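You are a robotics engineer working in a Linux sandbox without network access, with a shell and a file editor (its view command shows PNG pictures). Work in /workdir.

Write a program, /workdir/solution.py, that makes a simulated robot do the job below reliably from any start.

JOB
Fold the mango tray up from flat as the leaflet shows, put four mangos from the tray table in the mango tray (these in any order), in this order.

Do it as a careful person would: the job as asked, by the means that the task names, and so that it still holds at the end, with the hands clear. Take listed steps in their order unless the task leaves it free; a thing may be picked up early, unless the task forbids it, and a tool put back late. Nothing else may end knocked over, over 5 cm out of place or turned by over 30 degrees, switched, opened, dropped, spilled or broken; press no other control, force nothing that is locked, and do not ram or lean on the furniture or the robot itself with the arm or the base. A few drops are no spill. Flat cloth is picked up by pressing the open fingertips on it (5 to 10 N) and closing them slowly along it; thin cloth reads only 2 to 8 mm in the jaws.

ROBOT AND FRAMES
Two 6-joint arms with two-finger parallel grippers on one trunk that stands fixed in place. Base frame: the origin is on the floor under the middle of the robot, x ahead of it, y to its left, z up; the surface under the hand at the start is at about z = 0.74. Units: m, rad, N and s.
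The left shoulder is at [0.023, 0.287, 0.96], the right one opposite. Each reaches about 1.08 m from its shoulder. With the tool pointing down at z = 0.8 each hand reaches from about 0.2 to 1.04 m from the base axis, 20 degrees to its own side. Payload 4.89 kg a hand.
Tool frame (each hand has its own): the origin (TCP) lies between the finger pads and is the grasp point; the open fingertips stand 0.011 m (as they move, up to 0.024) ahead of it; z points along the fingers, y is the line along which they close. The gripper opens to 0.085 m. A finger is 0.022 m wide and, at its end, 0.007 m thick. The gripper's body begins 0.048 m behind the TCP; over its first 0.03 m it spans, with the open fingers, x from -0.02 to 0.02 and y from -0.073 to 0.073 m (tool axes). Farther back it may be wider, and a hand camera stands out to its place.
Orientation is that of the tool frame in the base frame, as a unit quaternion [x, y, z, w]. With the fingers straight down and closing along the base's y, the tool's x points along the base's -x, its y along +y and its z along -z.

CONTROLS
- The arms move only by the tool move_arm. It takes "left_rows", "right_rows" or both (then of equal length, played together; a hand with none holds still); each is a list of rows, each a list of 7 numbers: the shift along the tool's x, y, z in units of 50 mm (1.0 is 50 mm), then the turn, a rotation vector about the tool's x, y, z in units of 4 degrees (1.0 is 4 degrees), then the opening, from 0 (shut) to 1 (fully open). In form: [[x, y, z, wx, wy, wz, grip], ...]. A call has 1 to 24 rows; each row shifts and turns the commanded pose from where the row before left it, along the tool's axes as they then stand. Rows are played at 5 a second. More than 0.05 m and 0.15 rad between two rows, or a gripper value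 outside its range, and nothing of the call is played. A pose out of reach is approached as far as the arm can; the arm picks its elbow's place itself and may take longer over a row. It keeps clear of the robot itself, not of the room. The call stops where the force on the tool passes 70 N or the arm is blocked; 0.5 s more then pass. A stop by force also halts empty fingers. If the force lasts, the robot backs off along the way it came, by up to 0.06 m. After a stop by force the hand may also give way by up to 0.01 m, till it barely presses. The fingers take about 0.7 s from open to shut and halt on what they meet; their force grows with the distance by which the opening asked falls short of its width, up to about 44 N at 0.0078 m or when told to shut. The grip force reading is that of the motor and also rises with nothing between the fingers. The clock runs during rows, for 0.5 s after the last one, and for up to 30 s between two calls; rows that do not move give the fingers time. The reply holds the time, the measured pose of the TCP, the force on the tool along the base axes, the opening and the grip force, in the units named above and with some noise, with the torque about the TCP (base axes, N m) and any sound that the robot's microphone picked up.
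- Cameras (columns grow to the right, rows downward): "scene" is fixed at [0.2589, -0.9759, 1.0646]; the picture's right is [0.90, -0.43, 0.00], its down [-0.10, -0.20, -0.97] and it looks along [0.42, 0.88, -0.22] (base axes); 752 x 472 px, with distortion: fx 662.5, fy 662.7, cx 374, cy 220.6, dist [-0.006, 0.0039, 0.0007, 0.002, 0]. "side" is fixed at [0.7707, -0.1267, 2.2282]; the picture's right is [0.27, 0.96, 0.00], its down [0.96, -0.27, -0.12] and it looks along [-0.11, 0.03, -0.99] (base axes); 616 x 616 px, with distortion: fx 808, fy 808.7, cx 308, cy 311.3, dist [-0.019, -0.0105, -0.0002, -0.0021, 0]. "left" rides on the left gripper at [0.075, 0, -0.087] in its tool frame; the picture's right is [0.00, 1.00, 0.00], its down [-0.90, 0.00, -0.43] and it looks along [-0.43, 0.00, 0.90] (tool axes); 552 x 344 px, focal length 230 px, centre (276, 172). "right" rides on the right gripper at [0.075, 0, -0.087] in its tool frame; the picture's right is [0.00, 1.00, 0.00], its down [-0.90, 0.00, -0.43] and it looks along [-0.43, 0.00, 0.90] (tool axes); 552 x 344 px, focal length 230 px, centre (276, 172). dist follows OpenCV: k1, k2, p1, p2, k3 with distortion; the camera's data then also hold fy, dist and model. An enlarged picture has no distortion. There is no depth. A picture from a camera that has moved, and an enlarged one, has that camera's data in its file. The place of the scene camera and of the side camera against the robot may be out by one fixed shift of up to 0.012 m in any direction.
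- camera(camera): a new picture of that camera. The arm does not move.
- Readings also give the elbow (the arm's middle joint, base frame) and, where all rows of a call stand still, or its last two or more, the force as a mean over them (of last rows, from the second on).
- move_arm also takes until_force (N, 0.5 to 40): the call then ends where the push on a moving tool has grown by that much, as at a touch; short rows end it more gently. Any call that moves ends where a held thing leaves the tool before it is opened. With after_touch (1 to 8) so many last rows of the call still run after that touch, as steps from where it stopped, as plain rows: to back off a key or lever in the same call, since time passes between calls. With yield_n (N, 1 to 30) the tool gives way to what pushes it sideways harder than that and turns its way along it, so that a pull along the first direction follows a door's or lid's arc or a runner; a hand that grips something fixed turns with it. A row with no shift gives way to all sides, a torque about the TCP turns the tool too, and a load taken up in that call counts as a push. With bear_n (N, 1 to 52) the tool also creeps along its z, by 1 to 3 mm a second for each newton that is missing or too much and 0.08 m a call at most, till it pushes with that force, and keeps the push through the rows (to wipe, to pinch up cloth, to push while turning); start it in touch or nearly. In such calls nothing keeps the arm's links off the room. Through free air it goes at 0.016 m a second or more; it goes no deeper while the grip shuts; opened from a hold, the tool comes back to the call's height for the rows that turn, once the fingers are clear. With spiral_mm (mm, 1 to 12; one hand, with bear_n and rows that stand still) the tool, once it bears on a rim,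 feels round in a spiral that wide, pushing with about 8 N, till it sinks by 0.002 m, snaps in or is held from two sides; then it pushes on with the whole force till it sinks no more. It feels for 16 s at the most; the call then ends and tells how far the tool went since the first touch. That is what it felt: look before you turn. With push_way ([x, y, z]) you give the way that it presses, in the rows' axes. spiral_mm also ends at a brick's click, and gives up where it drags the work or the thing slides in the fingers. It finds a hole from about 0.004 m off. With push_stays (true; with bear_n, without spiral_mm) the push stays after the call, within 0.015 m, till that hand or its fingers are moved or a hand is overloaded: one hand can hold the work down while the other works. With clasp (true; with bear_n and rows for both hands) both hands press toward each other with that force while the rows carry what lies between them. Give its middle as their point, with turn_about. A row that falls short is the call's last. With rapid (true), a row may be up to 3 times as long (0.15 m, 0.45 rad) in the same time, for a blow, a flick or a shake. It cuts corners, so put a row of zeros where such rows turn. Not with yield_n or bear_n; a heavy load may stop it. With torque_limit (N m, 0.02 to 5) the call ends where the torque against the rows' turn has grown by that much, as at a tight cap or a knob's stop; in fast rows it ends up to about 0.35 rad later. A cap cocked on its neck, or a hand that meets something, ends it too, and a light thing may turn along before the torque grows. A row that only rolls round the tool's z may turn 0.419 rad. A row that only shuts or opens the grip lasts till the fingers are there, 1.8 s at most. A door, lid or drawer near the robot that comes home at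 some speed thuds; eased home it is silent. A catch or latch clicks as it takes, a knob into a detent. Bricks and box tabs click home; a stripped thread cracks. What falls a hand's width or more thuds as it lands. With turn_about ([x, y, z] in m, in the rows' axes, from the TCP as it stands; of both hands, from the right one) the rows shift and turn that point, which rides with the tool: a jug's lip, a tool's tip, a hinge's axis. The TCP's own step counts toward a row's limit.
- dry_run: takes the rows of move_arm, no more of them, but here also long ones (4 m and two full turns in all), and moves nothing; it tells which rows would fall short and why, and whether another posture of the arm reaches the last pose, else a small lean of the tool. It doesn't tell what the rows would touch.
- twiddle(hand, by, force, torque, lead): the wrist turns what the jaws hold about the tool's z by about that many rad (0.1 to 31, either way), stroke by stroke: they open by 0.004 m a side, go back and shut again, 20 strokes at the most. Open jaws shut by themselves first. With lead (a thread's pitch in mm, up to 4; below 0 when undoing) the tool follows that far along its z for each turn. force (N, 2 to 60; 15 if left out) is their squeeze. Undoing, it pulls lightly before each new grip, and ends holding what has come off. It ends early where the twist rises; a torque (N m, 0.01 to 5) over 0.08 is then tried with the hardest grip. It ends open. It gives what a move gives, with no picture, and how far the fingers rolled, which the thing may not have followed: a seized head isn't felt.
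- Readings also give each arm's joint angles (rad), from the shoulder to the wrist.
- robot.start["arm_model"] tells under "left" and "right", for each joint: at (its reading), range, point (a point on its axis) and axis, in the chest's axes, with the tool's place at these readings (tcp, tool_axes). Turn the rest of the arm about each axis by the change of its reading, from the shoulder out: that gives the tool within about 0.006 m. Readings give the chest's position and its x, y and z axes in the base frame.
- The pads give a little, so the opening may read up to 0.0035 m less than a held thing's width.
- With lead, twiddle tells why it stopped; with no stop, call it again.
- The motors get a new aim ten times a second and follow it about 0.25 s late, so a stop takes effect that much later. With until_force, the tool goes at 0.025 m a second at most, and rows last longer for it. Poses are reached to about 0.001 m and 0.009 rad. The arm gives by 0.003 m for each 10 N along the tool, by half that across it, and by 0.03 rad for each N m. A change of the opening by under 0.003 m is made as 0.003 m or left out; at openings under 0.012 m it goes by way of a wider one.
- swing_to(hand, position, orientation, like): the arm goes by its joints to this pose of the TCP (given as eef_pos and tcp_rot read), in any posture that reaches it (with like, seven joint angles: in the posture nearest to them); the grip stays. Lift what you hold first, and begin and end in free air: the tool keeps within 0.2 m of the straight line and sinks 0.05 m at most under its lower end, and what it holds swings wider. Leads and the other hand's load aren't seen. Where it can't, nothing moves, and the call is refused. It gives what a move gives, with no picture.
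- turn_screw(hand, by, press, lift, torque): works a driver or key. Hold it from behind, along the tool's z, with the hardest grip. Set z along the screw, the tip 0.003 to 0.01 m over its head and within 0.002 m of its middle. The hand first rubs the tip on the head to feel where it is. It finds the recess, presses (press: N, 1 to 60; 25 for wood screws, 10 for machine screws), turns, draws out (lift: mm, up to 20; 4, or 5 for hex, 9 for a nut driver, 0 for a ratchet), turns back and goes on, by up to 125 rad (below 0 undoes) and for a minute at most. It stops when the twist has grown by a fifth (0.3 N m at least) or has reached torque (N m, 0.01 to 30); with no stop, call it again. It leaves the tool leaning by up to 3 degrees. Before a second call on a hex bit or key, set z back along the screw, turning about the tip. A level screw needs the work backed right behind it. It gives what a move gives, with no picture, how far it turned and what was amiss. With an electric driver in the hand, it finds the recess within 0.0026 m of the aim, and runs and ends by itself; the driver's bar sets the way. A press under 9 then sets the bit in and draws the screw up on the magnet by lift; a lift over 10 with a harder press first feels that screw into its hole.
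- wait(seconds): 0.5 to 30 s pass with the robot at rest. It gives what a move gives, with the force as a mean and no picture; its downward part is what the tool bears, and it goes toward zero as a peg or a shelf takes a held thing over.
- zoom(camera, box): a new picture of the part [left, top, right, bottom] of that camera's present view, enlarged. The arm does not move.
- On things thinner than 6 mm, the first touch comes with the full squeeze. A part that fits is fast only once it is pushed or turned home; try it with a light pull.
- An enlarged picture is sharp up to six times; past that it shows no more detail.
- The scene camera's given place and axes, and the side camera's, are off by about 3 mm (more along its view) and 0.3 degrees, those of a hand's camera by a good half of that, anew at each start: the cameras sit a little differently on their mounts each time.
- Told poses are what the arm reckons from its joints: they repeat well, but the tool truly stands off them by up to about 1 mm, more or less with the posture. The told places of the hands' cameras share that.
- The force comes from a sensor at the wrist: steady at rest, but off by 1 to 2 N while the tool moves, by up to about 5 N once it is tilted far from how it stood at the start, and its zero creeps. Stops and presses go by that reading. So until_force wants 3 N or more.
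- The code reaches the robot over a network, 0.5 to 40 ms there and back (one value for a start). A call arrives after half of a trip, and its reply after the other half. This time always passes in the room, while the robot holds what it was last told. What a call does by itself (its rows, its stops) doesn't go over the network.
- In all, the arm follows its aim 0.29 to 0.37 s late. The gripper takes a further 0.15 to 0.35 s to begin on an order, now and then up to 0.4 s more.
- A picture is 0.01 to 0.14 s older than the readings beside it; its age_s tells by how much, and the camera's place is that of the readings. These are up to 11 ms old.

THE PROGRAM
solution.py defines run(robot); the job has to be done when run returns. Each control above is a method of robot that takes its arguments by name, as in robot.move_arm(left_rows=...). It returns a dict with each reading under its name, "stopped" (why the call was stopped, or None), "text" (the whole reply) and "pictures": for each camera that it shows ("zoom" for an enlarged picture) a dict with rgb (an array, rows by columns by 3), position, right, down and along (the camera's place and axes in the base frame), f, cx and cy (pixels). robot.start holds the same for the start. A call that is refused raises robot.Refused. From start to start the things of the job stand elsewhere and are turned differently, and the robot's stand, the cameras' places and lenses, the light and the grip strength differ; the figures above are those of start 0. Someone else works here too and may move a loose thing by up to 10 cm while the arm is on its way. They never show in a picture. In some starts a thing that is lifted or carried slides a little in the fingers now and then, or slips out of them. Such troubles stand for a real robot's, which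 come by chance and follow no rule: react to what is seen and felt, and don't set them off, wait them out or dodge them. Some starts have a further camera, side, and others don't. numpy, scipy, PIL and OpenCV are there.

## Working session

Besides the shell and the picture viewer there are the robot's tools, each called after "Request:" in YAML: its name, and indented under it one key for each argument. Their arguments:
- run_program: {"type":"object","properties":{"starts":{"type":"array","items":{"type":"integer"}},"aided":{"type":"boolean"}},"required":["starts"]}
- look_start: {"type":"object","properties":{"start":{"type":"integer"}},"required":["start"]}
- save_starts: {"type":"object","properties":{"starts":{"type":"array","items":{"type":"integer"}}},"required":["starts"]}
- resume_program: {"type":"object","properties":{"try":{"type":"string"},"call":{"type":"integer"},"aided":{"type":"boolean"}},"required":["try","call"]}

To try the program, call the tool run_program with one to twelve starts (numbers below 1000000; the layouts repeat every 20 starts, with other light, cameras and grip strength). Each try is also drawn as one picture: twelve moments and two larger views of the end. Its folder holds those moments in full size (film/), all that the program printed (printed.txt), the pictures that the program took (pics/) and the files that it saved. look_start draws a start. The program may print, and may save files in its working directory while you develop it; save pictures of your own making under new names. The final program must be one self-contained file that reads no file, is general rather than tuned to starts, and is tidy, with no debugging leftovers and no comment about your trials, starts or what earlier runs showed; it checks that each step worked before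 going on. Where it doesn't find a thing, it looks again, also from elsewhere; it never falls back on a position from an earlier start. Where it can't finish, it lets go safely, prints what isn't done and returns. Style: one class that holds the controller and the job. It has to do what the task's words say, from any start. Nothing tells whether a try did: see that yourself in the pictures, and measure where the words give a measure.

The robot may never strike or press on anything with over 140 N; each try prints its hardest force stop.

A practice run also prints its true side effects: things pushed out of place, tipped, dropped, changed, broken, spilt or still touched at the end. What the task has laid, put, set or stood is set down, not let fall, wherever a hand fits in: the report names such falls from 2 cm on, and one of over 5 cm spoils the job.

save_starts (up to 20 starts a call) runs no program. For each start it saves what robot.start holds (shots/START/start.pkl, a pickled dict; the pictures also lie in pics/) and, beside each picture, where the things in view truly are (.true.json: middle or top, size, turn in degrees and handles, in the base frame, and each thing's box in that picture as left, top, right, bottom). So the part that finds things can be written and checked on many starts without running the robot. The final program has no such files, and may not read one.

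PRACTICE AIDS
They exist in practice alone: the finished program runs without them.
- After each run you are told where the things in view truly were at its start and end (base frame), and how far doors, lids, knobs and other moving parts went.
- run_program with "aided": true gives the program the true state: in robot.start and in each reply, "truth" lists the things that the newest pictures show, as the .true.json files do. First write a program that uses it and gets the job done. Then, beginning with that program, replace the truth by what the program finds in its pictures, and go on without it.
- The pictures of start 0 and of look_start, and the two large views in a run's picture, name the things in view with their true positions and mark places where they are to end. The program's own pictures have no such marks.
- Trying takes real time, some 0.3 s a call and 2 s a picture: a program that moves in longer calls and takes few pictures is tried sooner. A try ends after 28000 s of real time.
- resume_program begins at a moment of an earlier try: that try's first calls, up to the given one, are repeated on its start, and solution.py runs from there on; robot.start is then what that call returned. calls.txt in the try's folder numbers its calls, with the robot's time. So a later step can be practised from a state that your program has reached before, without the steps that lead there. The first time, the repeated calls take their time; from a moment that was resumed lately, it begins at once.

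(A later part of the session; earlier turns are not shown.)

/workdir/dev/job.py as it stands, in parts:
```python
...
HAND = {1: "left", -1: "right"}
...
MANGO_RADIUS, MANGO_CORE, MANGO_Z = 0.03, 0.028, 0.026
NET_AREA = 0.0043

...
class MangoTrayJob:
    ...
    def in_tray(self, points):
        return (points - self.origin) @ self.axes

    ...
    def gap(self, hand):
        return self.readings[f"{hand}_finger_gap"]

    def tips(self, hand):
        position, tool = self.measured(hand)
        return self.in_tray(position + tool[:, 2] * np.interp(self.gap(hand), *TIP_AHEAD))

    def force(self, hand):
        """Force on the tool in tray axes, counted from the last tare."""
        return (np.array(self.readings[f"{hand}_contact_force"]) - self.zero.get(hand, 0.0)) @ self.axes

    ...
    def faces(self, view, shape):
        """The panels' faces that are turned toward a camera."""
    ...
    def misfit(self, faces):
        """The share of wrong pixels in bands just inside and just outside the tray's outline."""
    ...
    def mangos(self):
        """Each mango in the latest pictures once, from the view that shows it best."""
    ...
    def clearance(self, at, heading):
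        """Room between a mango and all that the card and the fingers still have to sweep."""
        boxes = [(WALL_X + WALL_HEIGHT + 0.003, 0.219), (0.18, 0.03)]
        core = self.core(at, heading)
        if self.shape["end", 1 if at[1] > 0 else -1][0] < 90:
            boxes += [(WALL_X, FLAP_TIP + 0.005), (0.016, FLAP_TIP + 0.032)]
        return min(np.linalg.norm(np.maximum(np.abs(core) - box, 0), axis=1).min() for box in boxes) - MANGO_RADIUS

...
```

```bash
cd /workdir && cat dev/off.py dev/mk.sh dev/last.sh dev/sheet.py; cat dev/walls.py; nproc; free -g
```

```text
import sys,pickle,json,time,numpy as np
sys.path.insert(0,'/workdir/dev'); import job
class R: Refused=ValueError
for k in range(20):
    r=R(); r.start=pickle.load(open(f'/workdir/shots/{k}/start.pkl','rb')); j=job.MangoTrayJob(r)
    th=json.load(open(f'/workdir/shots/{k}/pics/000_side.true.json'))['things']
    for c in('left','right'): th+=json.load(open(f'/workdir/shots/{k}/pics/000_{c}.true.json'))['things']
    t=[x for x in th if x['name']=='mango tray'][0]
    t0=time.time(); j.views=[j.view(r.start['pictures'][h]) for h in('left','right')]; ok=j.search_tray(0.3,48); t1=time.time()-t0
    mf=j.misfit([j.faces(v,j.shape) for v in j.views])
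    out=[]
    for m in j.mangos():
        x=min((x for x in th if x['name']=='mango'),key=lambda x:np.linalg.norm(j.in_tray(np.array(x['centre']))[:2]-m['at']))
        d=m['at']-j.in_tray(np.array(x['centre']))[:2]; a=np.radians(x['yaw']-j.yaw)
        out.append(f"({1000*(d@[np.cos(a),np.sin(a)]):.0f},{1000*(d@[-np.sin(a),np.cos(a)]):.0f},{(m['heading']+j.yaw-x['yaw']+90)%180-90:.0f}° {m['seen']:.2f} c{1000*j.clearance(m['at'],m['heading']):.0f})")
    print(k,ok,f"{mf:.3f}",np.round(-1000*j.in_tray(np.array(t['centre']))[:2],1),f"{(j.yaw-t['yaw'])%180-90:.1f} {t1:.1f}s",*out)
#!/bin/bash
cat /workdir/dev/lib.py - > /workdir/solution.py
#!/bin/bash
# build a sheet of the last run's pictures
d=$(ls -d /workdir/runs/* | sort | tail -1); echo $d
python3 /workdir/dev/sheet.py /workdir/pics/s.png ${1:-3} ${2:-500} $(ls $d/pics/*.png | grep -v /000_)
import sys,glob
from PIL import Image, ImageDraw
# usage: sheet.py out cols width files...
out,cols,w=sys.argv[1],int(sys.argv[2]),int(sys.argv[3]); fs=sys.argv[4:]
ims=[Image.open(f).convert('RGB') for f in fs]
h=int(w*0.628)
W=Image.new('RGB',(w*cols,h*((len(ims)+cols-1)//cols)))
for i,(im,f) in enumerate(zip(ims,fs)):
    k=min(w/im.width,h/im.height); im=im.resize((int(im.width*k),int(im.height*k)),Image.LANCZOS)
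    ImageDraw.Draw(im).text((3,3),f.split('/')[-1],fill=(255,0,255))
    W.paste(im,((i%cols)*w,(i//cols)*h))
W.save(out)
def holdat(b,h,x,y,R,f):
    b.mv(h,[(b.W(x,y,0.11),R,0.0),(b.W(x,y,0.035),)]); f0=b.F(h)
    b.rel(h,[0,0,-0.02],until_force=4); b.rel(h,[-0.002,0,-0.012],step=0.004); b.press(h,f,f0)
def unhold(b,h):
    p=b.loc(b.pos(h)); b.mv(h,[(b.W(p[0],p[1],p[2]+0.004),),(b.W(p[0],p[1],0.12),)],step=0.02); b.sync(h)
def liftwall(b,s,nm):
    X,Y=b.T[:,0],b.T[:,1]
    Rd=frame(-Z,-X)
    Rh=frame(-Z*np.cos(0.6)+Y*np.sin(0.6),-Y)
    b.go(left=[(b.W(s*0.165,0.0,0.13),Rd,0.0)],right=[(b.W(-s*0.03,-0.06,0.11),Rh,0.0)])
    b.mv('left',[(b.W(s*0.165,0.0,0.035),Rd,0.0)]); fl=b.F('left')
    b.rel('left',[0,0,-0.02],until_force=3)
    z0=b.loc(b.pos('left'))[2]-0.0003
    holdat(b,'right',-s*0.03,-0.015,Rh,[-s*10,0,40])
    b.mv('left',[(b.W(s*0.158,0.0,z0),),(b.W(s*0.153,0.0,z0),)],step=0.003)
    b.press('left',[s*22,0,3],fl,mask=(1,0,1))
    c=b.loc(b.cmd['left'][0]); p=b.loc(b.pos('left'))
    L=0.07-abs(c[0]-p[0]); x0=abs(p[0])-0.07
    arc=lambda a,L:(b.W(s*(x0+L*np.cos(np.radians(a))),0.0,z0+L*np.sin(np.radians(a))),)
    b.mv('left',[arc(a,L) for a in range(4,90,4)]+[arc(88,0.075),arc(88,0.1)])
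    unhold(b,'right'); b.mv('left',[(b.W(s*0.1,0.08,0.13),)]); b.sync('left'); b.cam('side'); print(nm,b.ang(nm))
def flatwall(b,s,nm,angs):
    b.settray(); X,Y=b.T[:,0],b.T[:,1]
    Rd=frame(-Z,-X); z0=0.0236; x0=0.0875; y=0.05
    Rh=rot(X,20)@Rd
    b.mv('left',[(b.W(s*0.155,y,0.13),Rd)])
    holdat(b,'right',-s*0.035,-0.06,Rh,[-s*3,0,40]); b.st('hold')
    b.mv('left',[(b.W(s*0.155,y,z0+0.028),),(b.W(s*0.135,y,z0+0.03),),(b.W(s*0.11,y,z0+0.05),)],step=0.01)
    edge=lambda a,r=0.057:(b.W(s*(x0+r*np.cos(np.radians(a))),y,z0+0.0015+r*np.sin(np.radians(a))),)
    for a in angs:
        b.mv('left',[edge(k) for k in list(range(80,a,8))+[a]],step=0.01); b.see(b.W(0,0,0.05),0.2); b.st(f'{a} '+b.ang(nm),'left')
        b.mv('left',[edge(k) for k in range(a,79,-8)]+[(b.W(s*0.135,y,z0+0.045),)],step=0.01); b.cam('side'); print('  ->',b.ang(nm))
    b.mv('left',[(b.W(s*0.135,y,0.13),)]); unhold(b,'right')
def ear(b,h,s,e,angs,a0,z=0.03,r=0.05):
    X,Y=b.T[:,0],b.T[:,1]; nm=('l' if e>0 else 'r')+('b' if s>0 else 'f')+'e'; w='bw' if s>0 else 'fw'
    def at(a,off=0,z=z):
        t=np.radians(a); d=np.cos(t)*e*Y-np.sin(t)*s*X; n=np.sin(t)*e*Y+np.cos(t)*s*X
        return (b.W(s*0.0765,e*0.1448,z+0.0236)+r*d+(0.0125+off)*n, frame(-Z,n if s<0 else -n),0.0)
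    b.mv(h,[at(a0,0,0.1),at(a0)])
    a1=a0
    for a in angs:
        b.mv(h,[at(k) for k in list(range(a1,a,7))+[a]]); b.cam(h); b.st(f'{a} '+b.ang(nm,w),h)
        a1=int(0.57*a-25)
        b.mv(h,[at(k) for k in list(range(a,a1,-7))+[a1]]); b.cam(h); print('  ->',b.ang(nm,w))
    b.mv(h,[at(a1,0,0.1)])
def ear2(b,h,s,e,a0,a=175,z=0.033,r=0.05):
    X,Y=b.T[:,0],b.T[:,1]; nm=('l' if e>0 else 'r')+('b' if s>0 else 'f')+'e'; w='bw' if s>0 else 'fw'
    def at(a,z=z):
        t=np.radians(a); d=np.cos(t)*e*Y-np.sin(t)*s*X; n=np.sin(t)*e*Y+np.cos(t)*s*X
        return (b.W(s*0.0765,e*0.1448,z+0.0236)+r*d+0.0125*n, frame(-Z,-X),0.0)
    b.mv(h,[at(a0,0.1),at(a0)]+[at(k) for k in list(range(a0,a,12))+[a,a]]+[at(k) for k in range(a,65,-12)]+[at(65),at(65,0.1)])
    b.cam('side'); print(b.ang(nm,w))
ENDS={1:('low','lwt','liw','lfe','lbe','fw','bw'),-1:('row','rwt','riw','rfe','rbe','fw','bw')}
def liftflap(b,h,o,e):
    b.settray(); X,Y=b.T[:,0],b.T[:,1]; Rd=frame(-Z,-X); R=frame(-Z,e*Y)
    b.go(**{h:[(b.W(0,e*0.31,0.13),R,0.0)],o:[(b.W(0,-e*0.04,0.13),rot(X,e*10)@Rd,0.0)]})
    b.mv(h,[(b.W(0,e*0.31,0.035),)]); f0=b.F(h)
    b.rel(h,[0,0,-0.02],until_force=3); z0=b.loc(b.pos(h))[2]-0.0003
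    holdat(b,o,0,-e*0.04,rot(X,e*10)@Rd,[0,-e*5,40])
    b.mv(h,[(b.W(0,e*0.299,z0),)],step=0.003); b.st('edge',h)
    b.press(h,[0,e*15,2],f0,mask=(0,1,1),n=6); b.st('preload',h)
    c=b.loc(b.cmd[h][0]); p=b.loc(b.pos(h))
    L=0.069-abs(c[1]-p[1]); y0=abs(p[1])-0.069
    arc=lambda a,L:(b.W(0,e*(y0+L*np.cos(np.radians(a))),z0+L*np.sin(np.radians(a))),)
    for k in range(0,80,16):
        b.mv(h,[arc(a,L) for a in range(k+4,k+17,4)]); b.see(b.W(0,e*0.22,0.04),0.15); b.st(b.ang(*ENDS[e][:3]),h)
    b.mv(h,[arc(80,0.075),arc(80,0.1)]); b.see(b.W(0,e*0.22,0.04),0.15); b.angles()
def tipz(g): return np.interp(g,[0,0.0208,0.0429,0.064,0.075,0.085],[0.0236,0.0239,0.022,0.0179,0.0148,0.0109])
def raiseflap(b,h,e,look=True):
    X,Y=b.T[:,0],b.T[:,1]; R=frame(-Z,e*Y)
    P=lambda y,z:(b.W(0,e*(y+0.011),z+0.0236),R,0.0)
    tip=lambda a:P(0.1474+0.137*np.cos(np.radians(a+17.4)),0.137*np.sin(np.radians(a+17.4))-0.017)
    top=lambda a:P(0.145+0.05*np.cos(np.radians(a)),0.075+0.05*np.sin(np.radians(a)))
    b.mv(h,[P(0.29,0.1),P(0.29,0.024)])
    for wp in ([tip(a) for a in range(0,26,5)],[tip(a) for a in range(30,51,5)],[P(0.17,0.118),top(90)],[top(a) for a in range(100,131,10)],[top(a) for a in range(140,171,10)]):
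        b.mv(h,wp,step=0.012)
        if look: b.see(b.W(0,e*0.15,0.06),0.15); b.st(b.ang(*ENDS[e]),h)
    b.mv(h,[top(a) for a in range(160,89,-10)]+[P(0.2,0.125),P(0.2,0.15)],step=0.012); b.see(b.W(0,e*0.15,0.06),0.15); b.angles()
def jaws(b,e,I,O):
    # inner fingertip edges I and O in (y,z) -> pose with camera toward the robot
    X,Y=b.T[:,0],b.T[:,1]
    pi,po=b.W(0,e*I[0],I[1]),b.W(0,e*O[0],O[1]); g=np.linalg.norm(po-pi); u=(po-pi)/g*e
    z=np.cross(-X,u)
    return ((pi+po)/2-z*tipz(g),frame(z,-X),min(1,g/0.085))
def rollover(b,h,e):
    top=lambda a,r=0.05:(0.141+r*np.cos(np.radians(a)),0.073+r*np.sin(np.radians(a)))
    def lean(I,a,g): return jaws(b,e,I,(I[0]+g*np.cos(np.radians(a)),I[1]-g*np.sin(np.radians(a))))
    b.mv(h,[lean((0.205,0.17),25,0.07),lean((0.205,0.11),25,0.07)])
    steps=[[lean((0.17,0.115),25,0.07),lean(top(90),28,0.07),lean(top(110),30,0.07),lean(top(130),32,0.07)],[lean(top(145),34,0.07),lean(top(160),34,0.07)],
           [jaws(b,e,top(170),(0.150,0.045))],[jaws(b,e,top(185),(0.149,0.042))],[jaws(b,e,top(200),(0.149,0.04))],[jaws(b,e,top(215,0.048),(0.149,0.036))],
           [jaws(b,e,top(230,0.046),(0.149,0.033))],[jaws(b,e,top(245,0.044),(0.149,0.032))],[jaws(b,e,(0.136,0.032),(0.149,0.032))],[jaws(b,e,(0.1435,0.032),(0.1437,0.032))]]
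    for wp in steps:
        r=b.mv(h,wp+[(None,)]*2,step=0.012); b.see(b.W(0,e*0.15,0.06),0.15); b.st(b.ang(*ENDS[e]),h)
        for l in r['text'].split('\n'):
            if 'sound' in l or 'click' in l or 'hear' in l: print(l,[k for k in r if 'sound' in k])
    b.mv(h,[(None,None,0.4)]+[(None,)]*3); b.rel(h,[0,0,0.07]); b.see(b.W(0,e*0.15,0.06),0.15); b.angles()
def raise2(b,h,o,e,look=True):
    b.settray(); X,Y=b.T[:,0],b.T[:,1]; Rd=frame(-Z,-X); R=frame(-Z,e*Y)
    b.go(**{h:[(b.W(0,e*0.31,0.13),R,0.0)],o:[(b.W(0,-e*0.04,0.13),rot(X,e*10)@Rd,0.0)]})
    b.mv(h,[(b.W(0,e*0.31,0.035),)]); f0=b.F(h)
    b.rel(h,[0,0,-0.02],until_force=3); z0=b.loc(b.pos(h))[2]-0.0003
    holdat(b,o,0,-e*0.04,rot(X,e*10)@Rd,[0,-e*3,35])
    b.mv(h,[(b.W(0,e*0.300,z0),)],step=0.003); b.st('edge',h)
    b.press(h,[0,e*11,2],f0,mask=(0,1,1),n=6); b.st('preload',h)
    c=b.loc(b.cmd[h][0])
    def tip(a,f):
        a,f=np.radians(a),np.radians(f)
        return (b.W(0,c[1]+e*(0.07*np.cos(a)+0.074*np.cos(a+f)-0.144),z0+0.07*np.sin(a)+0.074*np.sin(a+f)),)
    P=lambda y,z:(b.W(0,e*(y+0.011),z+0.0236),)
    for wp in ([tip(1,3),tip(2,6),tip(4,11),tip(6,16)],[tip(9,22),tip(12,27),tip(16,32)],[tip(20,35),tip(25,38),tip(30,40)],[P(0.21,0.1)],[P(0.18,0.092)],[P(0.15,0.082)],[P(0.13,0.082)],[P(0.10,0.082)]):
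        b.mv(h,wp,step=0.01)
        if look: b.see(b.W(0,e*0.18,0.06),0.15); b.st(b.ang(*ENDS[e]),h)
    b.mv(h,[P(0.15,0.09),P(0.22,0.1),P(0.22,0.16)],step=0.015); b.see(b.W(0,e*0.18,0.06),0.15); b.angles()
def lean(b,e,I,a,g):
    X,Y=b.T[:,0],b.T[:,1]; t=np.radians(a); u=e*Y*np.cos(t)-Z*np.sin(t); z=-e*Y*np.sin(t)-Z*np.cos(t)
    return (b.W(0,e*I[0],I[1])+u*g/2-z*tipz(g),frame(z,-X),g/0.085)
def stage1(b,h,o,e,top=64):
    b.settray(); X,Y=b.T[:,0],b.T[:,1]; Rd=frame(-Z,-X); R=frame(-Z,e*Y)
    b.go(**{h:[(b.W(0,e*0.31,0.13),R,0.0)],o:[(b.W(0,-e*0.05,0.13),rot(X,e*10)@Rd,0.0)]})
    b.mv(h,[(b.W(0,e*0.31,0.035),)]); f0=b.F(h)
    b.rel(h,[0,0,-0.02],until_force=3); z0=b.loc(b.pos(h))[2]-0.0003
    holdat(b,o,0,-e*0.05,rot(X,e*10)@Rd,[0,-e*5,38])
    b.mv(h,[(b.W(0,e*0.299,z0),)],step=0.003)
    b.press(h,[0,e*15,2],f0,mask=(0,1,1),n=6); b.st('preload',h)
    c=b.loc(b.cmd[h][0]); p=b.loc(b.pos(h))
    L=0.069-abs(c[1]-p[1]); y0=abs(p[1])-0.069
    arc=lambda a,L:(b.W(0,e*(y0+L*np.cos(np.radians(a))),z0+L*np.sin(np.radians(a))),)
    b.mv(h,[arc(a,L) for a in range(4,top+1,4)]+[arc(top,0.075),arc(top,0.1)]); b.see(b.W(0,e*0.22,0.04),0.15); b.angles()
def stage2(b,h,e,look=True):
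    L=lambda y,z,a,g:lean(b,e,(y,z),a,g)
    b.mv(h,[L(0.303,0.09,0,0)]); b.mv(h,[L(0.303,0.012,0,0)])
    for wp in ([L(0.288,0.014,5,0),L(0.27,0.036,15,0)],[L(0.248,0.056,25,0)],[L(0.228,0.078,28,0.0)],[L(0.196,0.097,30,0.04)],[L(0.158,0.106,30,0.07)],[L(0.12,0.102,32,0.07)]):
        b.mv(h,wp,step=0.01)
        if look: b.see(b.W(0,e*0.18,0.06),0.15); b.st(b.ang(*ENDS[e]),h)
def roll2(b,h,e,look=True):
    top=lambda a,r=0.05:(0.141+r*np.cos(np.radians(a)),0.073+r*np.sin(np.radians(a)))
    steps=[[lean(b,e,top(145),34,0.07),lean(b,e,top(160),34,0.07)],
           [jaws(b,e,top(170),(0.150,0.045))],[jaws(b,e,top(185),(0.149,0.042))],[jaws(b,e,top(200),(0.149,0.04))],[jaws(b,e,top(215,0.048),(0.149,0.036))],
           [jaws(b,e,top(230,0.046),(0.149,0.033))],[jaws(b,e,top(245,0.044),(0.149,0.032))],[jaws(b,e,(0.136,0.032),(0.149,0.032))],[jaws(b,e,(0.1435,0.032),(0.1437,0.032))]]
    for wp in steps:
        r=b.mv(h,wp+[(None,)]*2,step=0.012); b.see(b.W(0,e*0.15,0.06),0.15); b.st(b.ang(*ENDS[e]),h)
        for l in r['text'].split('\n'):
            if 'sound' in l or 'click' in l or 'hear' in l: print(l,[k for k in r if 'sound' in k])
    b.mv(h,[(None,None,0.4)]+[(None,)]*3); b.rel(h,[0,0,0.07]); b.see(b.W(0,e*0.15,0.06),0.15); b.angles()
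def ears(b,h,o,e):
    b.settray(); X,Y=b.T[:,0],b.T[:,1]; Rd=frame(-Z,-X)
    b.go(**{h:[(b.W(0,e*0.2,0.14),Rd,0.0)],o:[(b.W(0,-e*0.06,0.14),rot(X,e*15)@Rd,0.0)]})
    holdat(b,o,0,-e*0.06,rot(X,e*15)@Rd,[0,0,25])
    for s in (-1,1): ear2(b,h,s,e,-70)
def nudge(b,h,e):
    X,Y=b.T[:,0],b.T[:,1]; Rd=frame(-Z,-X)
    for s in (-1,1):
        P=lambda x,z:(b.W(s*(x+0.011),e*0.09,z+0.0236),Rd)
        b.mv(h,[P(0.105,0.1),P(0.105,0.055),P(0.085,0.055),P(0.073,0.055),(None,)],step=0.03); b.cam('side'); b.st(b.ang('fw','bw'),h)
        b.mv(h,[P(0.095,0.055),P(0.095,0.1)],step=0.03)
    b.cam('side'); b.angles()
def say(r):
    for l in r['text'].split('\n'):
        if 'sound' in l or 'click' in l or 'hear' in l: print('   SOUND',l[:200],[k for k in r if 'sound' in k])
def roll3(b,h,o,e):
    L=lambda y,z,a,g:lean(b,e,(y,z),a,g)
    def show(r): b.see(b.W(0,e*0.15,0.06),0.12); b.st(b.ang(*ENDS[e][:3]),h); say(r)
    g=0.028
    for wp in ([L(0.129,0.094,30,g),(None,),(None,),L(0.136,0.086,30,g)],[L(0.127,0.074,30,g)],[L(0.125,0.064,28,g)],[L(0.1235,0.054,22,g)],[L(0.122,0.043,12,g)],[L(0.121,0.032,0,g)]):
        show(b.mv(h,wp,step=0.008))
    unhold(b,o)
    p=b.loc(b.cmd[h][0])
    for gg,dz in ((0.02,0.003),(0.014,0.006),(0,0.006),(0,0.012)):
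        show(b.mv(h,[(b.W(p[0],p[1],p[2]-dz),None,gg/0.085)]+[(None,)]*3))
    b.mv(h,[(None,None,0.3)]+[(None,)]*3); b.rel(h,[0,0,0.08]); b.see(b.W(0,e*0.15,0.06),0.15); b.angles()
def roll4(b,h,o,e):
    L=lambda y,z,a,g:lean(b,e,(y,z),a,g)
    def show(r,tag=''): b.see(b.W(0,e*0.14,0.03),0.09); b.st(tag+b.ang(*ENDS[e][:3])+f" gf {r[h+'_gripper_force']:.0f}",h); say(r)
    g=0.028
    show(b.mv(h,[L(0.129,0.094,30,g),(None,),(None,),L(0.136,0.086,30,g),L(0.127,0.074,30,g),L(0.125,0.064,28,g),L(0.1235,0.054,22,g),L(0.122,0.043,12,g),L(0.121,0.032,0,g)],step=0.008))
    show(b.mv(h,[L(0.121,0.009,0,g)],step=0.008))
    unhold(b,o)
    for gg in (0.02,0.015,0,0.022,0,0.022,0):
        r=b.mv(h,[(None,None,gg/0.085)]+[(None,)]*4); show(r,f'{gg} ')
    print(r['text'][-700:])
    b.mv(h,[(None,None,0.3)]+[(None,)]*3); b.rel(h,[0,0,0.085]); b.see(b.W(0,e*0.14,0.03),0.09); b.angles()
    b.settray(); R=frame(-Z,-b.T[:,0])
    b.mv(h,[(b.W(0,e*0.1445,0.108),R,0.0)]+[(None,)]*3)
    for dz in (0.01,0.004,0.004,0.004): show(b.rel(h,[0,0,-dz],step=0.004),'top ')
    b.rel(h,[0,0,0.05]); b.see(b.W(0,e*0.14,0.03),0.09); b.angles()
2
               total        used        free      shared  buff/cache   available
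Mem:               3           0           3           0           0           3
Swap:              0           0           0
```

View /workdir/start0/pics/000_side.png

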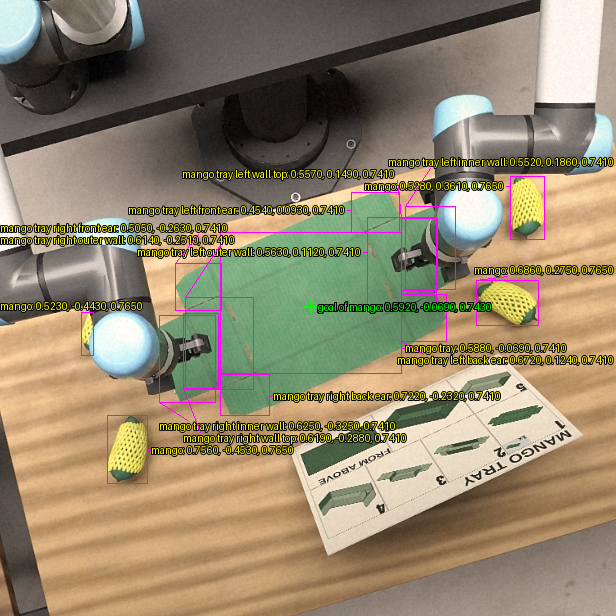

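```bash
cd /workdir && cat dev/lib.py; cat runs/021_start0/calls.txt | tail -5; ls runs/021_start0 runs/021_start0/pics | head -30; python3 - <<'E'
import json
t=json.load(open('/workdir/shots/0/pics/000_side.true.json'))
print(json.dumps(t)[:2500])
E
```

```text
import numpy as np, time, os, pickle
from scipy.spatial.transform import Rotation as Rot
np.set_printoptions(precision=4, suppress=True, linewidth=200)
Z=np.array([0,0,1.0])
def unit(v):
    v=np.asarray(v,float); return v/np.linalg.norm(v)
def frame(z,x):
    z=unit(z); x=np.asarray(x,float); x=unit(x-z*(x@z)); return np.column_stack([x,np.cross(z,x),z])
def rot(axis,deg): return Rot.from_rotvec(unit(axis)*np.radians(deg)).as_matrix()
class B:
    def __init__(s,robot):
        s.r=robot; s.last=robot.start; s.truth=robot.start.get('truth')
        if 'scene' not in robot.start['pictures'] or 'left_eef_pos' not in robot.start:
            CAMS['scene']=s.cam('scene')['pictures']['scene']; s.take(robot.wait(seconds=0.5)); s.cam('side')
        s.cmd={h:(s.pos(h),s.R(h)) for h in('left','right')}
        s.grip={h:min(1,s.last[h+'_finger_gap']/0.085) for h in('left','right')}
    def pos(s,h): return np.array(s.last[h+'_eef_pos'])
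    def R(s,h): return Rot.from_quat(s.last[h+'_tcp_rot']).as_matrix()
    def F(s,h): return np.array(s.last[h+'_contact_force'])
    def take(s,r):
        if 'left_eef_pos' in r: s.last=r
        if r.get('truth') and r.get('pictures'): s.truth=r['truth']
        return r
    def rows(s,h,wps,step=0.045,turn=0.14,start=None):
        p,R=start or s.cmd[h]; g=s.grip[h]; out=[]
        for w in wps:
            p1=p if w[0] is None else np.asarray(w[0],float); R1=R if len(w)<2 or w[1] is None else w[1]
            g1=g if len(w)<3 or w[2] is None else w[2]
            rv=Rot.from_matrix(R.T@R1).as_rotvec()
            n=max(1,int(np.ceil(np.linalg.norm(p1-p)/step)),int(np.ceil(np.linalg.norm(rv)/turn)))
            d=(p1-p)/n
            for i in range(n):
                out.append([*(R.T@d/0.05),*(np.degrees(rv/n)/4),g+(g1-g)*(i+1)/n if len(w)>3 else g1])
                R=R@Rot.from_rotvec(rv/n).as_matrix()
            p,R,g=p1,R1,g1
        if not start: s.grip[h]=g; s.cmd[h]=(p,R)
        return [[float(x) for x in r] for r in out]
    def go(s,left=None,right=None,step=0.045,turn=0.14,v=False,**kw):
        rr={h:s.rows(h,w,step,turn) for h,w in(('left',left),('right',right)) if w}
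        n=max(len(x) for x in rr.values())
        for h in rr: rr[h]+=[[0]*6+[rr[h][-1][6]]]*(n-len(rr[h]))
        for i in range(0,n,24):
            r=s.take(s.r.move_arm(**{h+'_rows':rr[h][i:i+24] for h in rr},**kw))
            if r['stopped']:
                if 'as much as was asked' not in r['stopped']: print('  stopped:',r['stopped'])
                for h in rr: s.sync(h)
                break
        if v: print(r['text'])
        return r
    def sync(s,*hs):
        for h in hs: s.cmd[h]=(s.pos(h),s.R(h))
    def rel(s,h,d,**kw): return s.mv(h,[(s.cmd[h][0]+s.T@np.asarray(d,float),)],**kw)
    def hold(s,h,n=20):
        s.rel(h,[0,0,-0.02],until_force=4)
        r=s.take(s.r.move_arm(**{h+'_rows':[[0]*6+[s.grip[h]]]*6},bear_n=n,push_stays=True,push_way=s.way(h,-Z))); s.sync(h); return r
    def press(s,h,f,f0,K=2800.,mask=(1,1,1),n=5,tol=2.0):
        # drive the force on the tool (tray frame) to f
        for i in range(n):
            e=(np.asarray(f,float)-s.T.T@(s.F(h)-f0))*mask
            if np.linalg.norm(e)<tol: break
            s.rel(h,-e/K*0.85,step=0.004)
    def way(s,h,d): return [float(x) for x in s.cmd[h][1].T@unit(d)]
    def ang(s,*names):
        d={''.join(w[0] for w in x['name'][11:].split()):x['now'] for x in s.truth if 'now' in x}; return ' '.join(f'{k}={d[k]:.0f}' for k in names if k in d)
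    def mv(s,h,wps,**kw): return s.go(**{h:wps},**kw)
    def st(s,tag='',hs=('left','right')):
        if isinstance(hs,str): hs=(hs,)
        print(f"{tag}",*[f"{h[0]}: {np.round(s.loc(s.pos(h))*1000,1)} F {np.round(s.T.T@s.F(h),1)} g {s.last[h+'_finger_gap']*1000:.0f}" for h in hs])
    def cam(s,c): return s.take(s.r.camera(camera=c))
    def zoom(s,c,box): return s.take(s.r.zoom(camera=c,box=[int(b) for b in box]))
    def settray(s):
        t={x['name']:x for x in s.truth}
        c=np.array(t['mango tray']['centre']); yaw=np.radians(t['mango tray']['yaw'])
        u=np.array([np.cos(yaw),np.sin(yaw),0]); u*=np.sign(u[1])
        # tray frame: x away from robot, y to left, z up, origin on the table
        s.T=np.column_stack([np.cross(u,Z),u,Z]); s.O=np.array([c[0],c[1],0.74])
    def W(s,x,y,z): return s.O+s.T@np.array([x,y,z])
    def loc(s,p): return s.T.T@(np.asarray(p)-s.O)
    def angles(s,tag=''):
        out=[]
        for x in s.truth:
            n=x['name']
            if n=='mango tray': out.append(f"tray {np.round(s.loc(x['centre'])*1000)} yaw {x['yaw']} tilt {x['tilt']}")
            if 'now' in x:
                e=''
                if 'ear' in n:
                    p=s.loc(x['pivot']); e=f"(w{np.degrees(np.arctan2(p[2]-0.0015,abs(p[0])-0.0765)):.0f})"
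                out.append(f"{''.join(w[0] for w in n[11:].split())} {x['now']:.0f}{e}")
        print(tag,'; '.join(sorted(out)))
    def proj(s,pic,p):
        d=np.asarray(p)-pic['position']; z=d@pic['along']
        return np.array([pic['cx']+pic['f']*(d@pic['right'])/z,pic['cy']+pic['f']*(d@pic['down'])/z])
    def see(s,p,r=0.2,c='scene'):
        pic=CAMS.get(c) or s.r.start['pictures'][c]
        q=s.proj(pic,p); h,w=pic['rgb'].shape[:2]
        k=r*pic['f']/np.linalg.norm(np.asarray(p)-pic['position'])
        return s.zoom(c,[max(0,q[0]-k),max(0,q[1]-k*h/w),min(w,q[0]+k),min(h,q[1]+k*h/w)])
CAMS={}
148 238.5 s zoom
149 239.6 s move_arm
150 239.6 s zoom
151 240.7 s move_arm
152 240.7 s zoom
runs/021_start0:
calls.txt
film
film.png
pics
printed.txt
solution.py

runs/021_start0/pics:
145_scene.json
145_scene.png
147_side.json
147_side.png
149_zoom.json
149_zoom.png
151_zoom.json
151_zoom.png
154_zoom.json
154_zoom.png
157_zoom.json
157_zoom.png
159_zoom.json
159_zoom.png
161_zoom.json
161_zoom.png
164_zoom.json
164_zoom.png
166_zoom.json
166_zoom.png
168_zoom.json
{"time_s": 0.0, "things": [{"name": "mango tray", "centre": [0.588, -0.069, 0.741], "size": [0.296, 0.153, 0.003], "yaw": -82.0, "tilt": 0, "foot_top_z": [0.74, 0.743], "box": [220, 232, 401, 373]}, {"name": "mango", "centre": [0.523, -0.443, 0.765], "size": [0.114, 0.059, 0.054], "yaw": -27.0, "tilt": 7, "foot_top_z": [0.732, 0.798], "box": [81, 312, 93, 355]}, {"name": "mango tray inside", "top": [0.592, -0.069, 0.743], "size": [0.252, 0.126], "yaw": -82.0}, {"name": "mango", "centre": [0.756, -0.453, 0.765], "size": [0.114, 0.059, 0.054], "yaw": -27.0, "tilt": 7, "foot_top_z": [0.732, 0.798], "box": [107, 415, 147, 483]}, {"name": "mango", "centre": [0.686, 0.275, 0.765], "size": [0.114, 0.059, 0.054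], "yaw": 43.0, "tilt": 7, "foot_top_z": [0.732, 0.798], "box": [476, 280, 538, 325]}, {"name": "mango", "centre": [0.528, 0.361, 0.765], "size": [0.114, 0.059, 0.054], "yaw": -14.0, "tilt": 7, "foot_top_z": [0.732, 0.798], "box": [510, 176, 544, 239]}, {"name": "mango tray left outer wall", "centre": [0.563, 0.112, 0.741], "moves": "turns", "axis": [0.99, 0.14, 0.0], "pivot": [0.568, 0.077, 0.741], "now": 0.0, "shut_open": [90.0, 0.0], "box": [367, 217, 436, 307]}, {"name": "mango tray left wall top", "centre": [0.557, 0.149, 0.741], "moves": "turns", "axis": [0.99, 0.14, 0.0], "pivot": [0.558, 0.146, 0.741], "now": 0.0, "shut_open": [90.0, 0.0], "box": [401, 218, 437, 290]}, {"name": "mango tray left back ear", "centre": [0.672, 0.124, 0.741], "handles": [[0.664, 0.153, 0.741]], "moves": "turns", "axis": [0.99, 0.14, 0.0], "pivot": [0.679, 0.09, 0.741], "now": 0.0, "shut_open": [90.0, 0.0], "box": [401, 294, 446, 341]}, {"name": "mango tray left inner wall", "centre": [0.552, 0.186, 0.741], "handles": [[0.548, 0.212, 0.742]], "moves": "turns", "axis": [0.99, 0.14, 0.0], "pivot": [0.557, 0.152, 0.741], "now": 0.0, "shut_open": [90.0, 0.0], "box": [405, 206, 455, 289]}, {"name": "mango tray right inner wall", "centre": [0.625, -0.325, 0.741], "handles": [[0.628, -0.351, 0.742]], "moves": "turns", "axis": [-0.99, -0.14, 0.0], "pivot": [0.62, -0.291, 0.741], "now": 0.0, "shut_open": [90.0, 0.0], "box": [159, 315, 215, 402]}, {"name": "mango tray right wall top", "centre": [0.619, -0.288, 0.741], "moves": "turns", "axis": [-0.99, -0.14, 0.0], "pivot": [0.619, -0.285, 0.741], "now": 0.0, "shut_open": [90.0, 0.0], "box": [183, 313, 218, 388]}, {"name": "mango tray right outer wall", "centre": [0.614, -0.251, 0.741], "moves": "turns", "axis": [-0.99, -0.14, 0.0], 
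```

```bash
cd /workdir && sed -i 's/^NET_AREA = 0.0043/NET_AREA = 0.005/' dev/job.py && cat > dev/wrap.py <<'E'


# ---------------- dev-only logging wrapper
import time as _time
np.set_printoptions(precision=1, suppress=True, linewidth=220)
_LOG = []
SNAP = True
def log(*a):
    with open('log.txt', 'a') as f: print(*a, file=f)
class Proxy:
    def __init__(s, r): s.r = r; s.start = r.start; s.Refused = r.Refused; s.n = 0; s.job = None; s.truth = r.start.get('truth'); s.t = 0
    def __getattr__(s, name):
        fn = getattr(s.r, name)
        def call(**kw):
            s.n += 1
            try: rep = fn(**kw)
            except s.Refused as e:
                log(f'  #{s.n} {name} REFUSED {e}'); raise
            s.t = rep.get('t', s.t)
            if rep.get('truth') and rep.get('pictures'): s.truth = rep['truth']
            j = s.job
            if 'left_eef_pos' in rep and name != 'camera' and name != 'zoom':
                keep = j.readings; j.readings = rep
                moved = [h for h in HAND.values() if f'{h}_rows' in kw]
                n = len(kw[moved[0] + '_rows']) if moved else 0
                log(f'  #{s.n} t{s.t:.0f} {name[:5]} n{n}', *[f"{h[0].upper() if h in moved else h[0]}{np.round(j.tips(h)*1000).astype(int)} F{np.round(j.force(h)).astype(int)} g{j.gap(h)*1000:.1f}/{rep[h+'_gripper_force']:.0f}" for h in HAND.values()],
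                    ('STOP ' + rep['stopped'][:90]) if rep['stopped'] else '', *[l for l in rep['text'].splitlines() if l.startswith('heard') or 'short' in l])
                j.readings = keep
            return rep
        return call
class Dev(MangoTrayJob):
    def __init__(s, robot):
        p = Proxy(robot); p.job = s
        if 'left_eef_pos' not in robot.start: p.start = robot.wait(seconds=0.5)
        super().__init__(p)
    def state(s):
        t = s.robot.truth
        if not t: return ''
        out = []
        for x in t:
            if x['name'] == 'mango tray': out.append(f"tray{np.round(s.in_tray(np.array(x['centre']))*1000).astype(int)} yaw{(x['yaw']-s.yaw)%180-90:.1f} tilt{x['tilt']}")
            elif x['name'] == 'mango': out.append(f"m{np.round(s.in_tray(np.array(x['centre']))*1000).astype(int)}@{(x['yaw']-s.yaw+90)%180-90:.0f}")
            elif 'now' in x: out.append(f"{''.join(w[0] for w in x['name'][11:].split())}={x['now']:.0f}")
        return ' '.join(sorted(out))
    def snap(s):
        if SNAP: s.robot.camera(camera='scene')
    def look(s, *h):
        super().look(*h); log(f'  look #{s.robot.n}', h)
    def fit_tray(s):
        ok = super().fit_tray()
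        log(f'  fit {ok} misfit {s.misfit([s.faces(v, s.shape) for v in s.views]):.3f} origin {np.round(s.origin*1000,1)} yaw {s.yaw:.1f}'); return ok
    def survey(s, *a):
        r = super().survey(*a)
        log(f'SURVEY #{s.robot.n} t{s.robot.t:.0f} stage {r}', s.state()); log('   mangos', *[f"{np.round(m['at']*1000).astype(int)}@{m['heading']:.0f} s{m['seen']:.2f} c{1000*s.clearance(m['at'],m['heading']):.0f}" for m in s.mangos()]); return r
    def confirm_tray(s):
        super().confirm_tray(); log('  confirm', s.state())
def _traced(name):
    base = getattr(MangoTrayJob, name)
    def f(s, *a, **k):
        log(f'{name} #{s.robot.n} t{s.robot.t:.0f}', *[np.round(x,3) if isinstance(x,np.ndarray) else x for x in a if not callable(x) and not isinstance(x, list)])
        try: return base(s, *a, **k)
        except RuntimeError as e:
            if not getattr(e, 'seen', 0): e.seen = 1; log(f'!! {name}: {e}'); s.snap(); log('   ', s.state())
            raise
    setattr(Dev, name, f)
for _n in ('raise_wall fold_ears square_walls fold_end lift_edge lower_fork squeeze_end press_tabs hold_floor pick carry set_down put_back withdraw pack_one make_room').split():
    if hasattr(MangoTrayJob, _n): _traced(_n)
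def run(robot):
    t0 = _time.time(); j = Dev(robot)
    try: j.run()
    finally: log('END', j.robot.n, j.robot.t, f'real {_time.time()-t0:.0f}'); print(f't={j.robot.t:.0f} real {_time.time()-t0:.0f}')
E
cat dev/job.py dev/wrap.py > solution.py; python3 dev/off.py | cut -c1-230
```

```text
0 True 0.000 [ 0.7 -0.5] 0.1 0.8s (14,-1,-28° 0.82 c35) (9,1,5° 0.94 c27) (-1,1,3° 0.93 c74) (4,-1,-8° 0.86 c63)
1 True 0.000 [0.3 2.5] -0.4 0.8s (3,1,5° 1.02 c19) (5,0,-6° 1.03 c65) (-8,3,28° 0.72 c118)
2 True 0.017 [-0.9 -0.9] 0.5 0.8s (2,-0,-2° 1.03 c4) (5,-3,-3° 1.09 c7) (9,1,-2° 0.92 c-5) (12,-2,-5° 0.95 c-5)
3 True 0.000 [0.2 2.9] -0.4 0.9s (5,-1,-9° 1.00 c81) (3,2,-2° 0.99 c3) (13,1,1° 0.84 c55) (16,3,-5° 0.77 c115)
4 True 0.004 [-1.5 -2.1] -0.1 0.8s (1,-2,-0° 0.99 c35) (2,-1,-7° 0.97 c116) (9,-3,3° 0.97 c2) (3,-1,3° 0.90 c27)
5 True 0.000 [-0.2  0.9] -0.1 0.8s (2,0,-9° 0.84 c6) (10,-1,-4° 1.04 c122) (3,0,8° 0.99 c123) (10,-4,-5° 0.97 c45)
6 True 0.000 [-1.1 -2.3] -0.4 0.8s (1,-3,-3° 0.97 c83) (6,-3,-3° 1.00 c52) (5,-0,-2° 1.00 c-1) (12,0,1° 0.92 c101)
7 True 0.000 [-0.   0.2] -0.1 0.8s (-0,-1,-2° 1.04 c37) (1,-0,-2° 1.03 c9) (9,3,5° 1.02 c114)
8 True 0.002 [-1.4 -1.6] 0.2 0.8s (7,-4,-2° 0.98 c53) (3,2,-4° 1.02 c-27) (7,-1,6° 1.00 c114)
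9 True 0.000 [-0.8 -1.9] 0.7 0.9s (0,-2,-2° 1.01 c34) (7,-5,-6° 1.04 c118) (7,-2,3° 1.02 c25) (23,0,-16° 0.76 c60)
10 True 0.000 [-2.2 -1.8] -0.8 0.8s (6,-1,-12° 0.85 c48) (0,-4,-4° 1.02 c-7) (5,-4,-4° 0.93 c43)
11 True 0.005 [1.1 0.3] 0.2 0.8s (7,0,-5° 1.03 c12) (3,-1,-2° 1.00 c-11) (7,0,-4° 0.96 c22) (-20,-10,-19° 0.44 c65)
12 True 0.000 [0.5 0.8] 0.3 0.8s (5,-1,-9° 0.98 c123) (2,-2,-1° 0.98 c-16) (11,1,-8° 0.86 c61)
13 True 0.000 [0.2 2.3] -0.0 0.8s (1,1,-1° 0.98 c22) (8,-3,7° 0.82 c73) (8,2,5° 0.99 c79) (3,-1,-2° 1.03 c111)
14 True 0.017 [-1.3  0.9] -0.9 0.8s (6,0,4° 1.03 c-6) (-2,1,-3° 1.00 c17)
15 True 0.000 [-0.1  0.7] -0.1 0.8s (8,3,-8° 0.96 c88) (1,7,10° 0.76 c-1) (13,1,-75° 0.57 c78)
16 True 0.052 [-0.8 -1.2] -0.5 0.8s (2,1,-2° 0.96 c-30) (6,-3,-3° 1.02 c50) (3,2,-3° 0.83 c98) (4,-4,-2° 0.96 c54)
17 True 0.000 [-0.8 -0.1] -0.3 0.8s (2,1,-5° 1.00 c25) (7,1,-1° 1.00 c37) (6,0,-3° 0.96 c50) (16,-4,2° 0.85 c26)
18 True 0.001 [-0.3  0.3] -0.1 0.8s (5,0,-1° 1.05 c-30) (8,1,-4° 1.00 c-17) (-1,0,1° 0.94 c157) (6,-0,5° 1.00 c26)
19 True 0.000 [-1.   0.5] 0.4 0.8s (1,-2,-2° 1.01 c22) (7,0,-5° 1.06 c58) (2,-2,0° 0.98 c37) (9,2,-4° 0.93 c2)
```

Request:
run_program:
  starts: [0,16]
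  aided: true

```text
start 0: the program ran to its end; ended at 115 s after 91 calls; force stops 0; side effects: none; picture: runs/022_start0/film.png
truly, at the start (base frame, m): mango tray middle [0.588, -0.069, 0.741], turned -82.0 degrees; mango middle [0.523, -0.443, 0.765], turned -27.0 degrees; mango tray inside top [0.592, -0.069, 0.743], turned -82.0 degrees; mango middle [0.756, -0.453, 0.765], turned -27.0 degrees; mango middle [0.686, 0.275, 0.765], turned 43.0 degrees; mango middle [0.528, 0.361, 0.765], turned -14.0 degrees; mango tray left outer wall middle [0.563, 0.112, 0.741], turned to 0.0 degrees (shut 90.0, open 0.0); mango tray left wall top middle [0.557, 0.149, 0.741], turned to 0.0 degrees (shut 90.0, open 0.0); mango tray left back ear middle [0.672, 0.124, 0.741], turned to 0.0 degrees (shut 90.0, open 0.0); mango tray left inner wall middle [0.552, 0.186, 0.741], turned to 0.0 degrees (shut 90.0, open 0.0); mango tray right inner wall middle [0.625, -0.325, 0.741], turned to 0.0 degrees (shut 90.0, open 0.0); mango tray right wall top middle [0.619, -0.288, 0.741], turned to 0.0 degrees (shut 90.0, open 0.0); mango tray right outer wall middle [0.614, -0.251, 0.741], turned to 0.0 degrees (shut 90.0, open 0.0); mango tray left front ear middle [0.454, 0.093, 0.741], turned to 0.0 degrees (shut 90.0, open 0.0); mango tray right back ear middle [0.722, -0.232, 0.741], turned to 0.0 degrees (shut 90.0, open 0.0); mango tray right front ear middle [0.505, -0.263, 0.741], turned to 0.0 degrees (shut 90.0, open 0.0)
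truly, at the end (base frame, m): mango tray middle [0.624, -0.063, 0.741], turned -81.0 degrees; mango middle [0.704, 0.298, 0.765], turned 47.0 degrees; mango tray inside top [0.628, -0.063, 0.743], turned -81.0 degrees; mango middle [0.756, -0.453, 0.765], turned -27.0 degrees; mango middle [0.528, 0.361, 0.765], turned -14.0 degrees; mango middle [0.523, -0.443, 0.765], turned -27.0 degrees; mango tray right front ear middle [0.549, -0.257, 0.761], turned to -0.0 degrees (shut 90.0, open 0.0); mango tray left back ear middle [0.695, 0.124, 0.773], turned to -32.3 degrees (shut 90.0, open 0.0); mango tray left front ear middle [0.495, 0.099, 0.761], turned to -0.0 degrees (shut 90.0, open 0.0); mango tray left wall top middle [0.59, 0.155, 0.742], turned to -0.0 degrees (shut 90.0, open 0.0); mango tray left outer wall middle [0.596, 0.118, 0.742], turned to 0.0 degrees (shut 90.0, open 0.0); mango tray left inner wall middle [0.585, 0.192, 0.742], turned to -0.0 degrees (shut 90.0, open 0.0); mango tray right outer wall middle [0.652, -0.244, 0.742], turned to 0.0 degrees (shut 90.0, open 0.0); mango tray right wall top middle [0.658, -0.282, 0.742], turned to -0.0 degrees (shut 90.0, open 0.0); mango tray right inner wall middle [0.663, -0.319, 0.742], turned to -0.0 degrees (shut 90.0, open 0.0); mango tray right back ear middle [0.747, -0.221, 0.773], turned to -31.1 degrees (shut 90.0, open 0.0)
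truly, parts that move: mango tray left outer wall turns from 90 (shut) to 0 (open) degrees: 0 at the start, 0 to 0 on the way, 0 at the end; mango tray left wall top turns from 90 (shut) to 0 (open) degrees: 0 at the start, 0 to 0 on the way, -0 at the end; mango tray left back ear turns from 90 (shut) to 0 (open) degrees: 0 at the start, -78.7 to 0 on the way, -32.3 at the end; mango tray left inner wall turns from 90 (shut) to 0 (open) degrees: 0 at the start, 0 to 0 on the way, -0 at the end; mango tray right inner wall turns from 90 (shut) to 0 (open) degrees: 0 at the start, 0 to 0 on the way, -0 at the end; mango tray right wall top turns from 90 (shut) to 0 (open) degrees: 0 at the start, 0 to 0 on the way, -0 at the end; mango tray right outer wall turns from 90 (shut) to 0 (open) degrees: 0 at the start, 0 to 0 on the way, 0 at the end; mango tray left front ear turns from 90 (shut) to 0 (open) degrees: 0 at the start, 0 to 0 on the way, -0 at the end
Folding the front wall: the edge slipped off the finger.
Folding the front wall: the tray is not where it was.
Folding the front wall: the tray is not where it was.
Folding the front wall: the tray is not where it was.
Folding the front wall: the tray is not where it was.
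Giving up, the tray is not folded and the mangos are not packed: the front wall could not be folded.
t=115 real 239

start 16: the program ran to its end; ended at 257 s after 156 calls; force stops 0; side effects: shop tray left side is still touched; shop tray left inner is still touched; picture: runs/022_start16/film.png
truly, at the start (base frame, m): mango tray middle [0.587, -0.048, 0.741], turned -85.0 degrees; mango middle [0.525, 0.259, 0.765], turned -5.0 degrees; mango tray inside top [0.591, -0.048, 0.743], turned -85.0 degrees; mango middle [0.729, -0.432, 0.765], turned -42.0 degrees; mango middle [0.751, 0.351, 0.765], turned 21.0 degrees; mango middle [0.522, -0.429, 0.765], turned -21.0 degrees; mango tray left inner wall middle [0.565, 0.209, 0.741], turned to 0.0 degrees (shut 90.0, open 0.0); mango tray left wall top middle [0.568, 0.172, 0.741], turned to 0.0 degrees (shut 90.0, open 0.0); mango tray left back ear middle [0.681, 0.14, 0.741], turned to 0.0 degrees (shut 90.0, open 0.0); mango tray left outer wall middle [0.572, 0.134, 0.741], turned to 0.0 degrees (shut 90.0, open 0.0); mango tray right inner wall middle [0.61, -0.305, 0.741], turned to 0.0 degrees (shut 90.0, open 0.0); mango tray left front ear middle [0.463, 0.122, 0.741], turned to 0.0 degrees (shut 90.0, open 0.0); mango tray right wall top middle [0.607, -0.268, 0.741], turned to 0.0 degrees (shut 90.0, open 0.0); mango tray right front ear middle [0.494, -0.237, 0.741], turned to 0.0 degrees (shut 90.0, open 0.0); mango tray right outer wall middle [0.603, -0.231, 0.741], turned to 0.0 degrees (shut 90.0, open 0.0); mango tray back wall middle [0.698, -0.039, 0.741], turned to 0.0 degrees (shut 90.0, open 0.0)
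truly, at the end (base frame, m): mango tray middle [0.671, -0.083, 1.034], turned -90.0 degrees; mango middle [0.486, 0.327, 0.765], turned -6.0 degrees; mango tray inside top [0.675, -0.083, 1.036], turned -90.0 degrees; mango middle [0.729, -0.432, 0.765], turned -42.0 degrees; mango middle [0.751, 0.351, 0.765], turned 21.0 degrees; mango middle [0.522, -0.429, 0.765], turned -21.0 degrees; mango tray left outer wall middle [0.671, 0.066, 1.068], turned to 90.4 degrees (shut 90.0, open 0.0); mango tray left inner wall middle [0.671, 0.059, 1.072], turned to 119.8 degrees (shut 90.0, open 0.0); mango tray right inner wall middle [0.67, -0.341, 1.032], turned to 0.4 degrees (shut 90.0, open 0.0); mango tray right wall top middle [0.67, -0.304, 1.033], turned to 0.2 degrees (shut 90.0, open 0.0); mango tray left wall top middle [0.671, 0.062, 1.104], turned to 59.8 degrees (shut 90.0, open 0.0); mango tray left front ear middle [0.627, 0.063, 1.069], turned to 90.0 degrees (shut 90.0, open 0.0); mango tray left back ear middle [0.715, 0.062, 1.069], turned to 90.0 degrees (shut 90.0, open 0.0); mango tray right outer wall middle [0.67, -0.266, 1.034], turned to -1.8 degrees (shut 90.0, open 0.0); mango tray right back ear middle [0.717, -0.241, 1.07], turned to 67.2 degrees (shut 90.0, open 0.0); mango tray right front ear middle [0.626, -0.231, 1.071], turned to 83.7 degrees (shut 90.0, open 0.0)
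truly, parts that move: mango tray left inner wall turns from 90 (shut) to 0 (open) degrees: 0 at the start, 0 to 132.2 on the way, 119.8 at the end; mango tray left wall top turns from 90 (shut) to 0 (open) degrees: 0 at the start, -0.1 to 59.9 on the way, 59.8 at the end; mango tray left back ear turns from 90 (shut) to 0 (open) degrees: 0 at the start, -78.6 to 90 on the way, 90 at the end; mango tray left outer wall turns from 90 (shut) to 0 (open) degrees: 0 at the start, -0.1 to 90.5 on the way, 90.4 at the end; mango tray right inner wall turns from 90 (shut) to 0 (open) degrees: 0 at the start, 0 to 1 on the way, 0.4 at the end; mango tray left front ear turns from 90 (shut) to 0 (open) degrees: 0 at the start, -78.8 to 90 on the way, 90 at the end; mango tray right wall top turns from 90 (shut) to 0 (open) degrees: 0 at the start, 0 to 0.9 on the way, 0.2 at the end; mango tray right front ear turns from 90 (shut) to 0 (open) degrees: 0 at the start, -78.8 to 84.6 on the way, 83.7 at the end
Folding the left end wall: the tabs did not click.
Giving up, the tray is not folded and the mangos are not packed: the tray is not to be seen.
t=257 real 549
```

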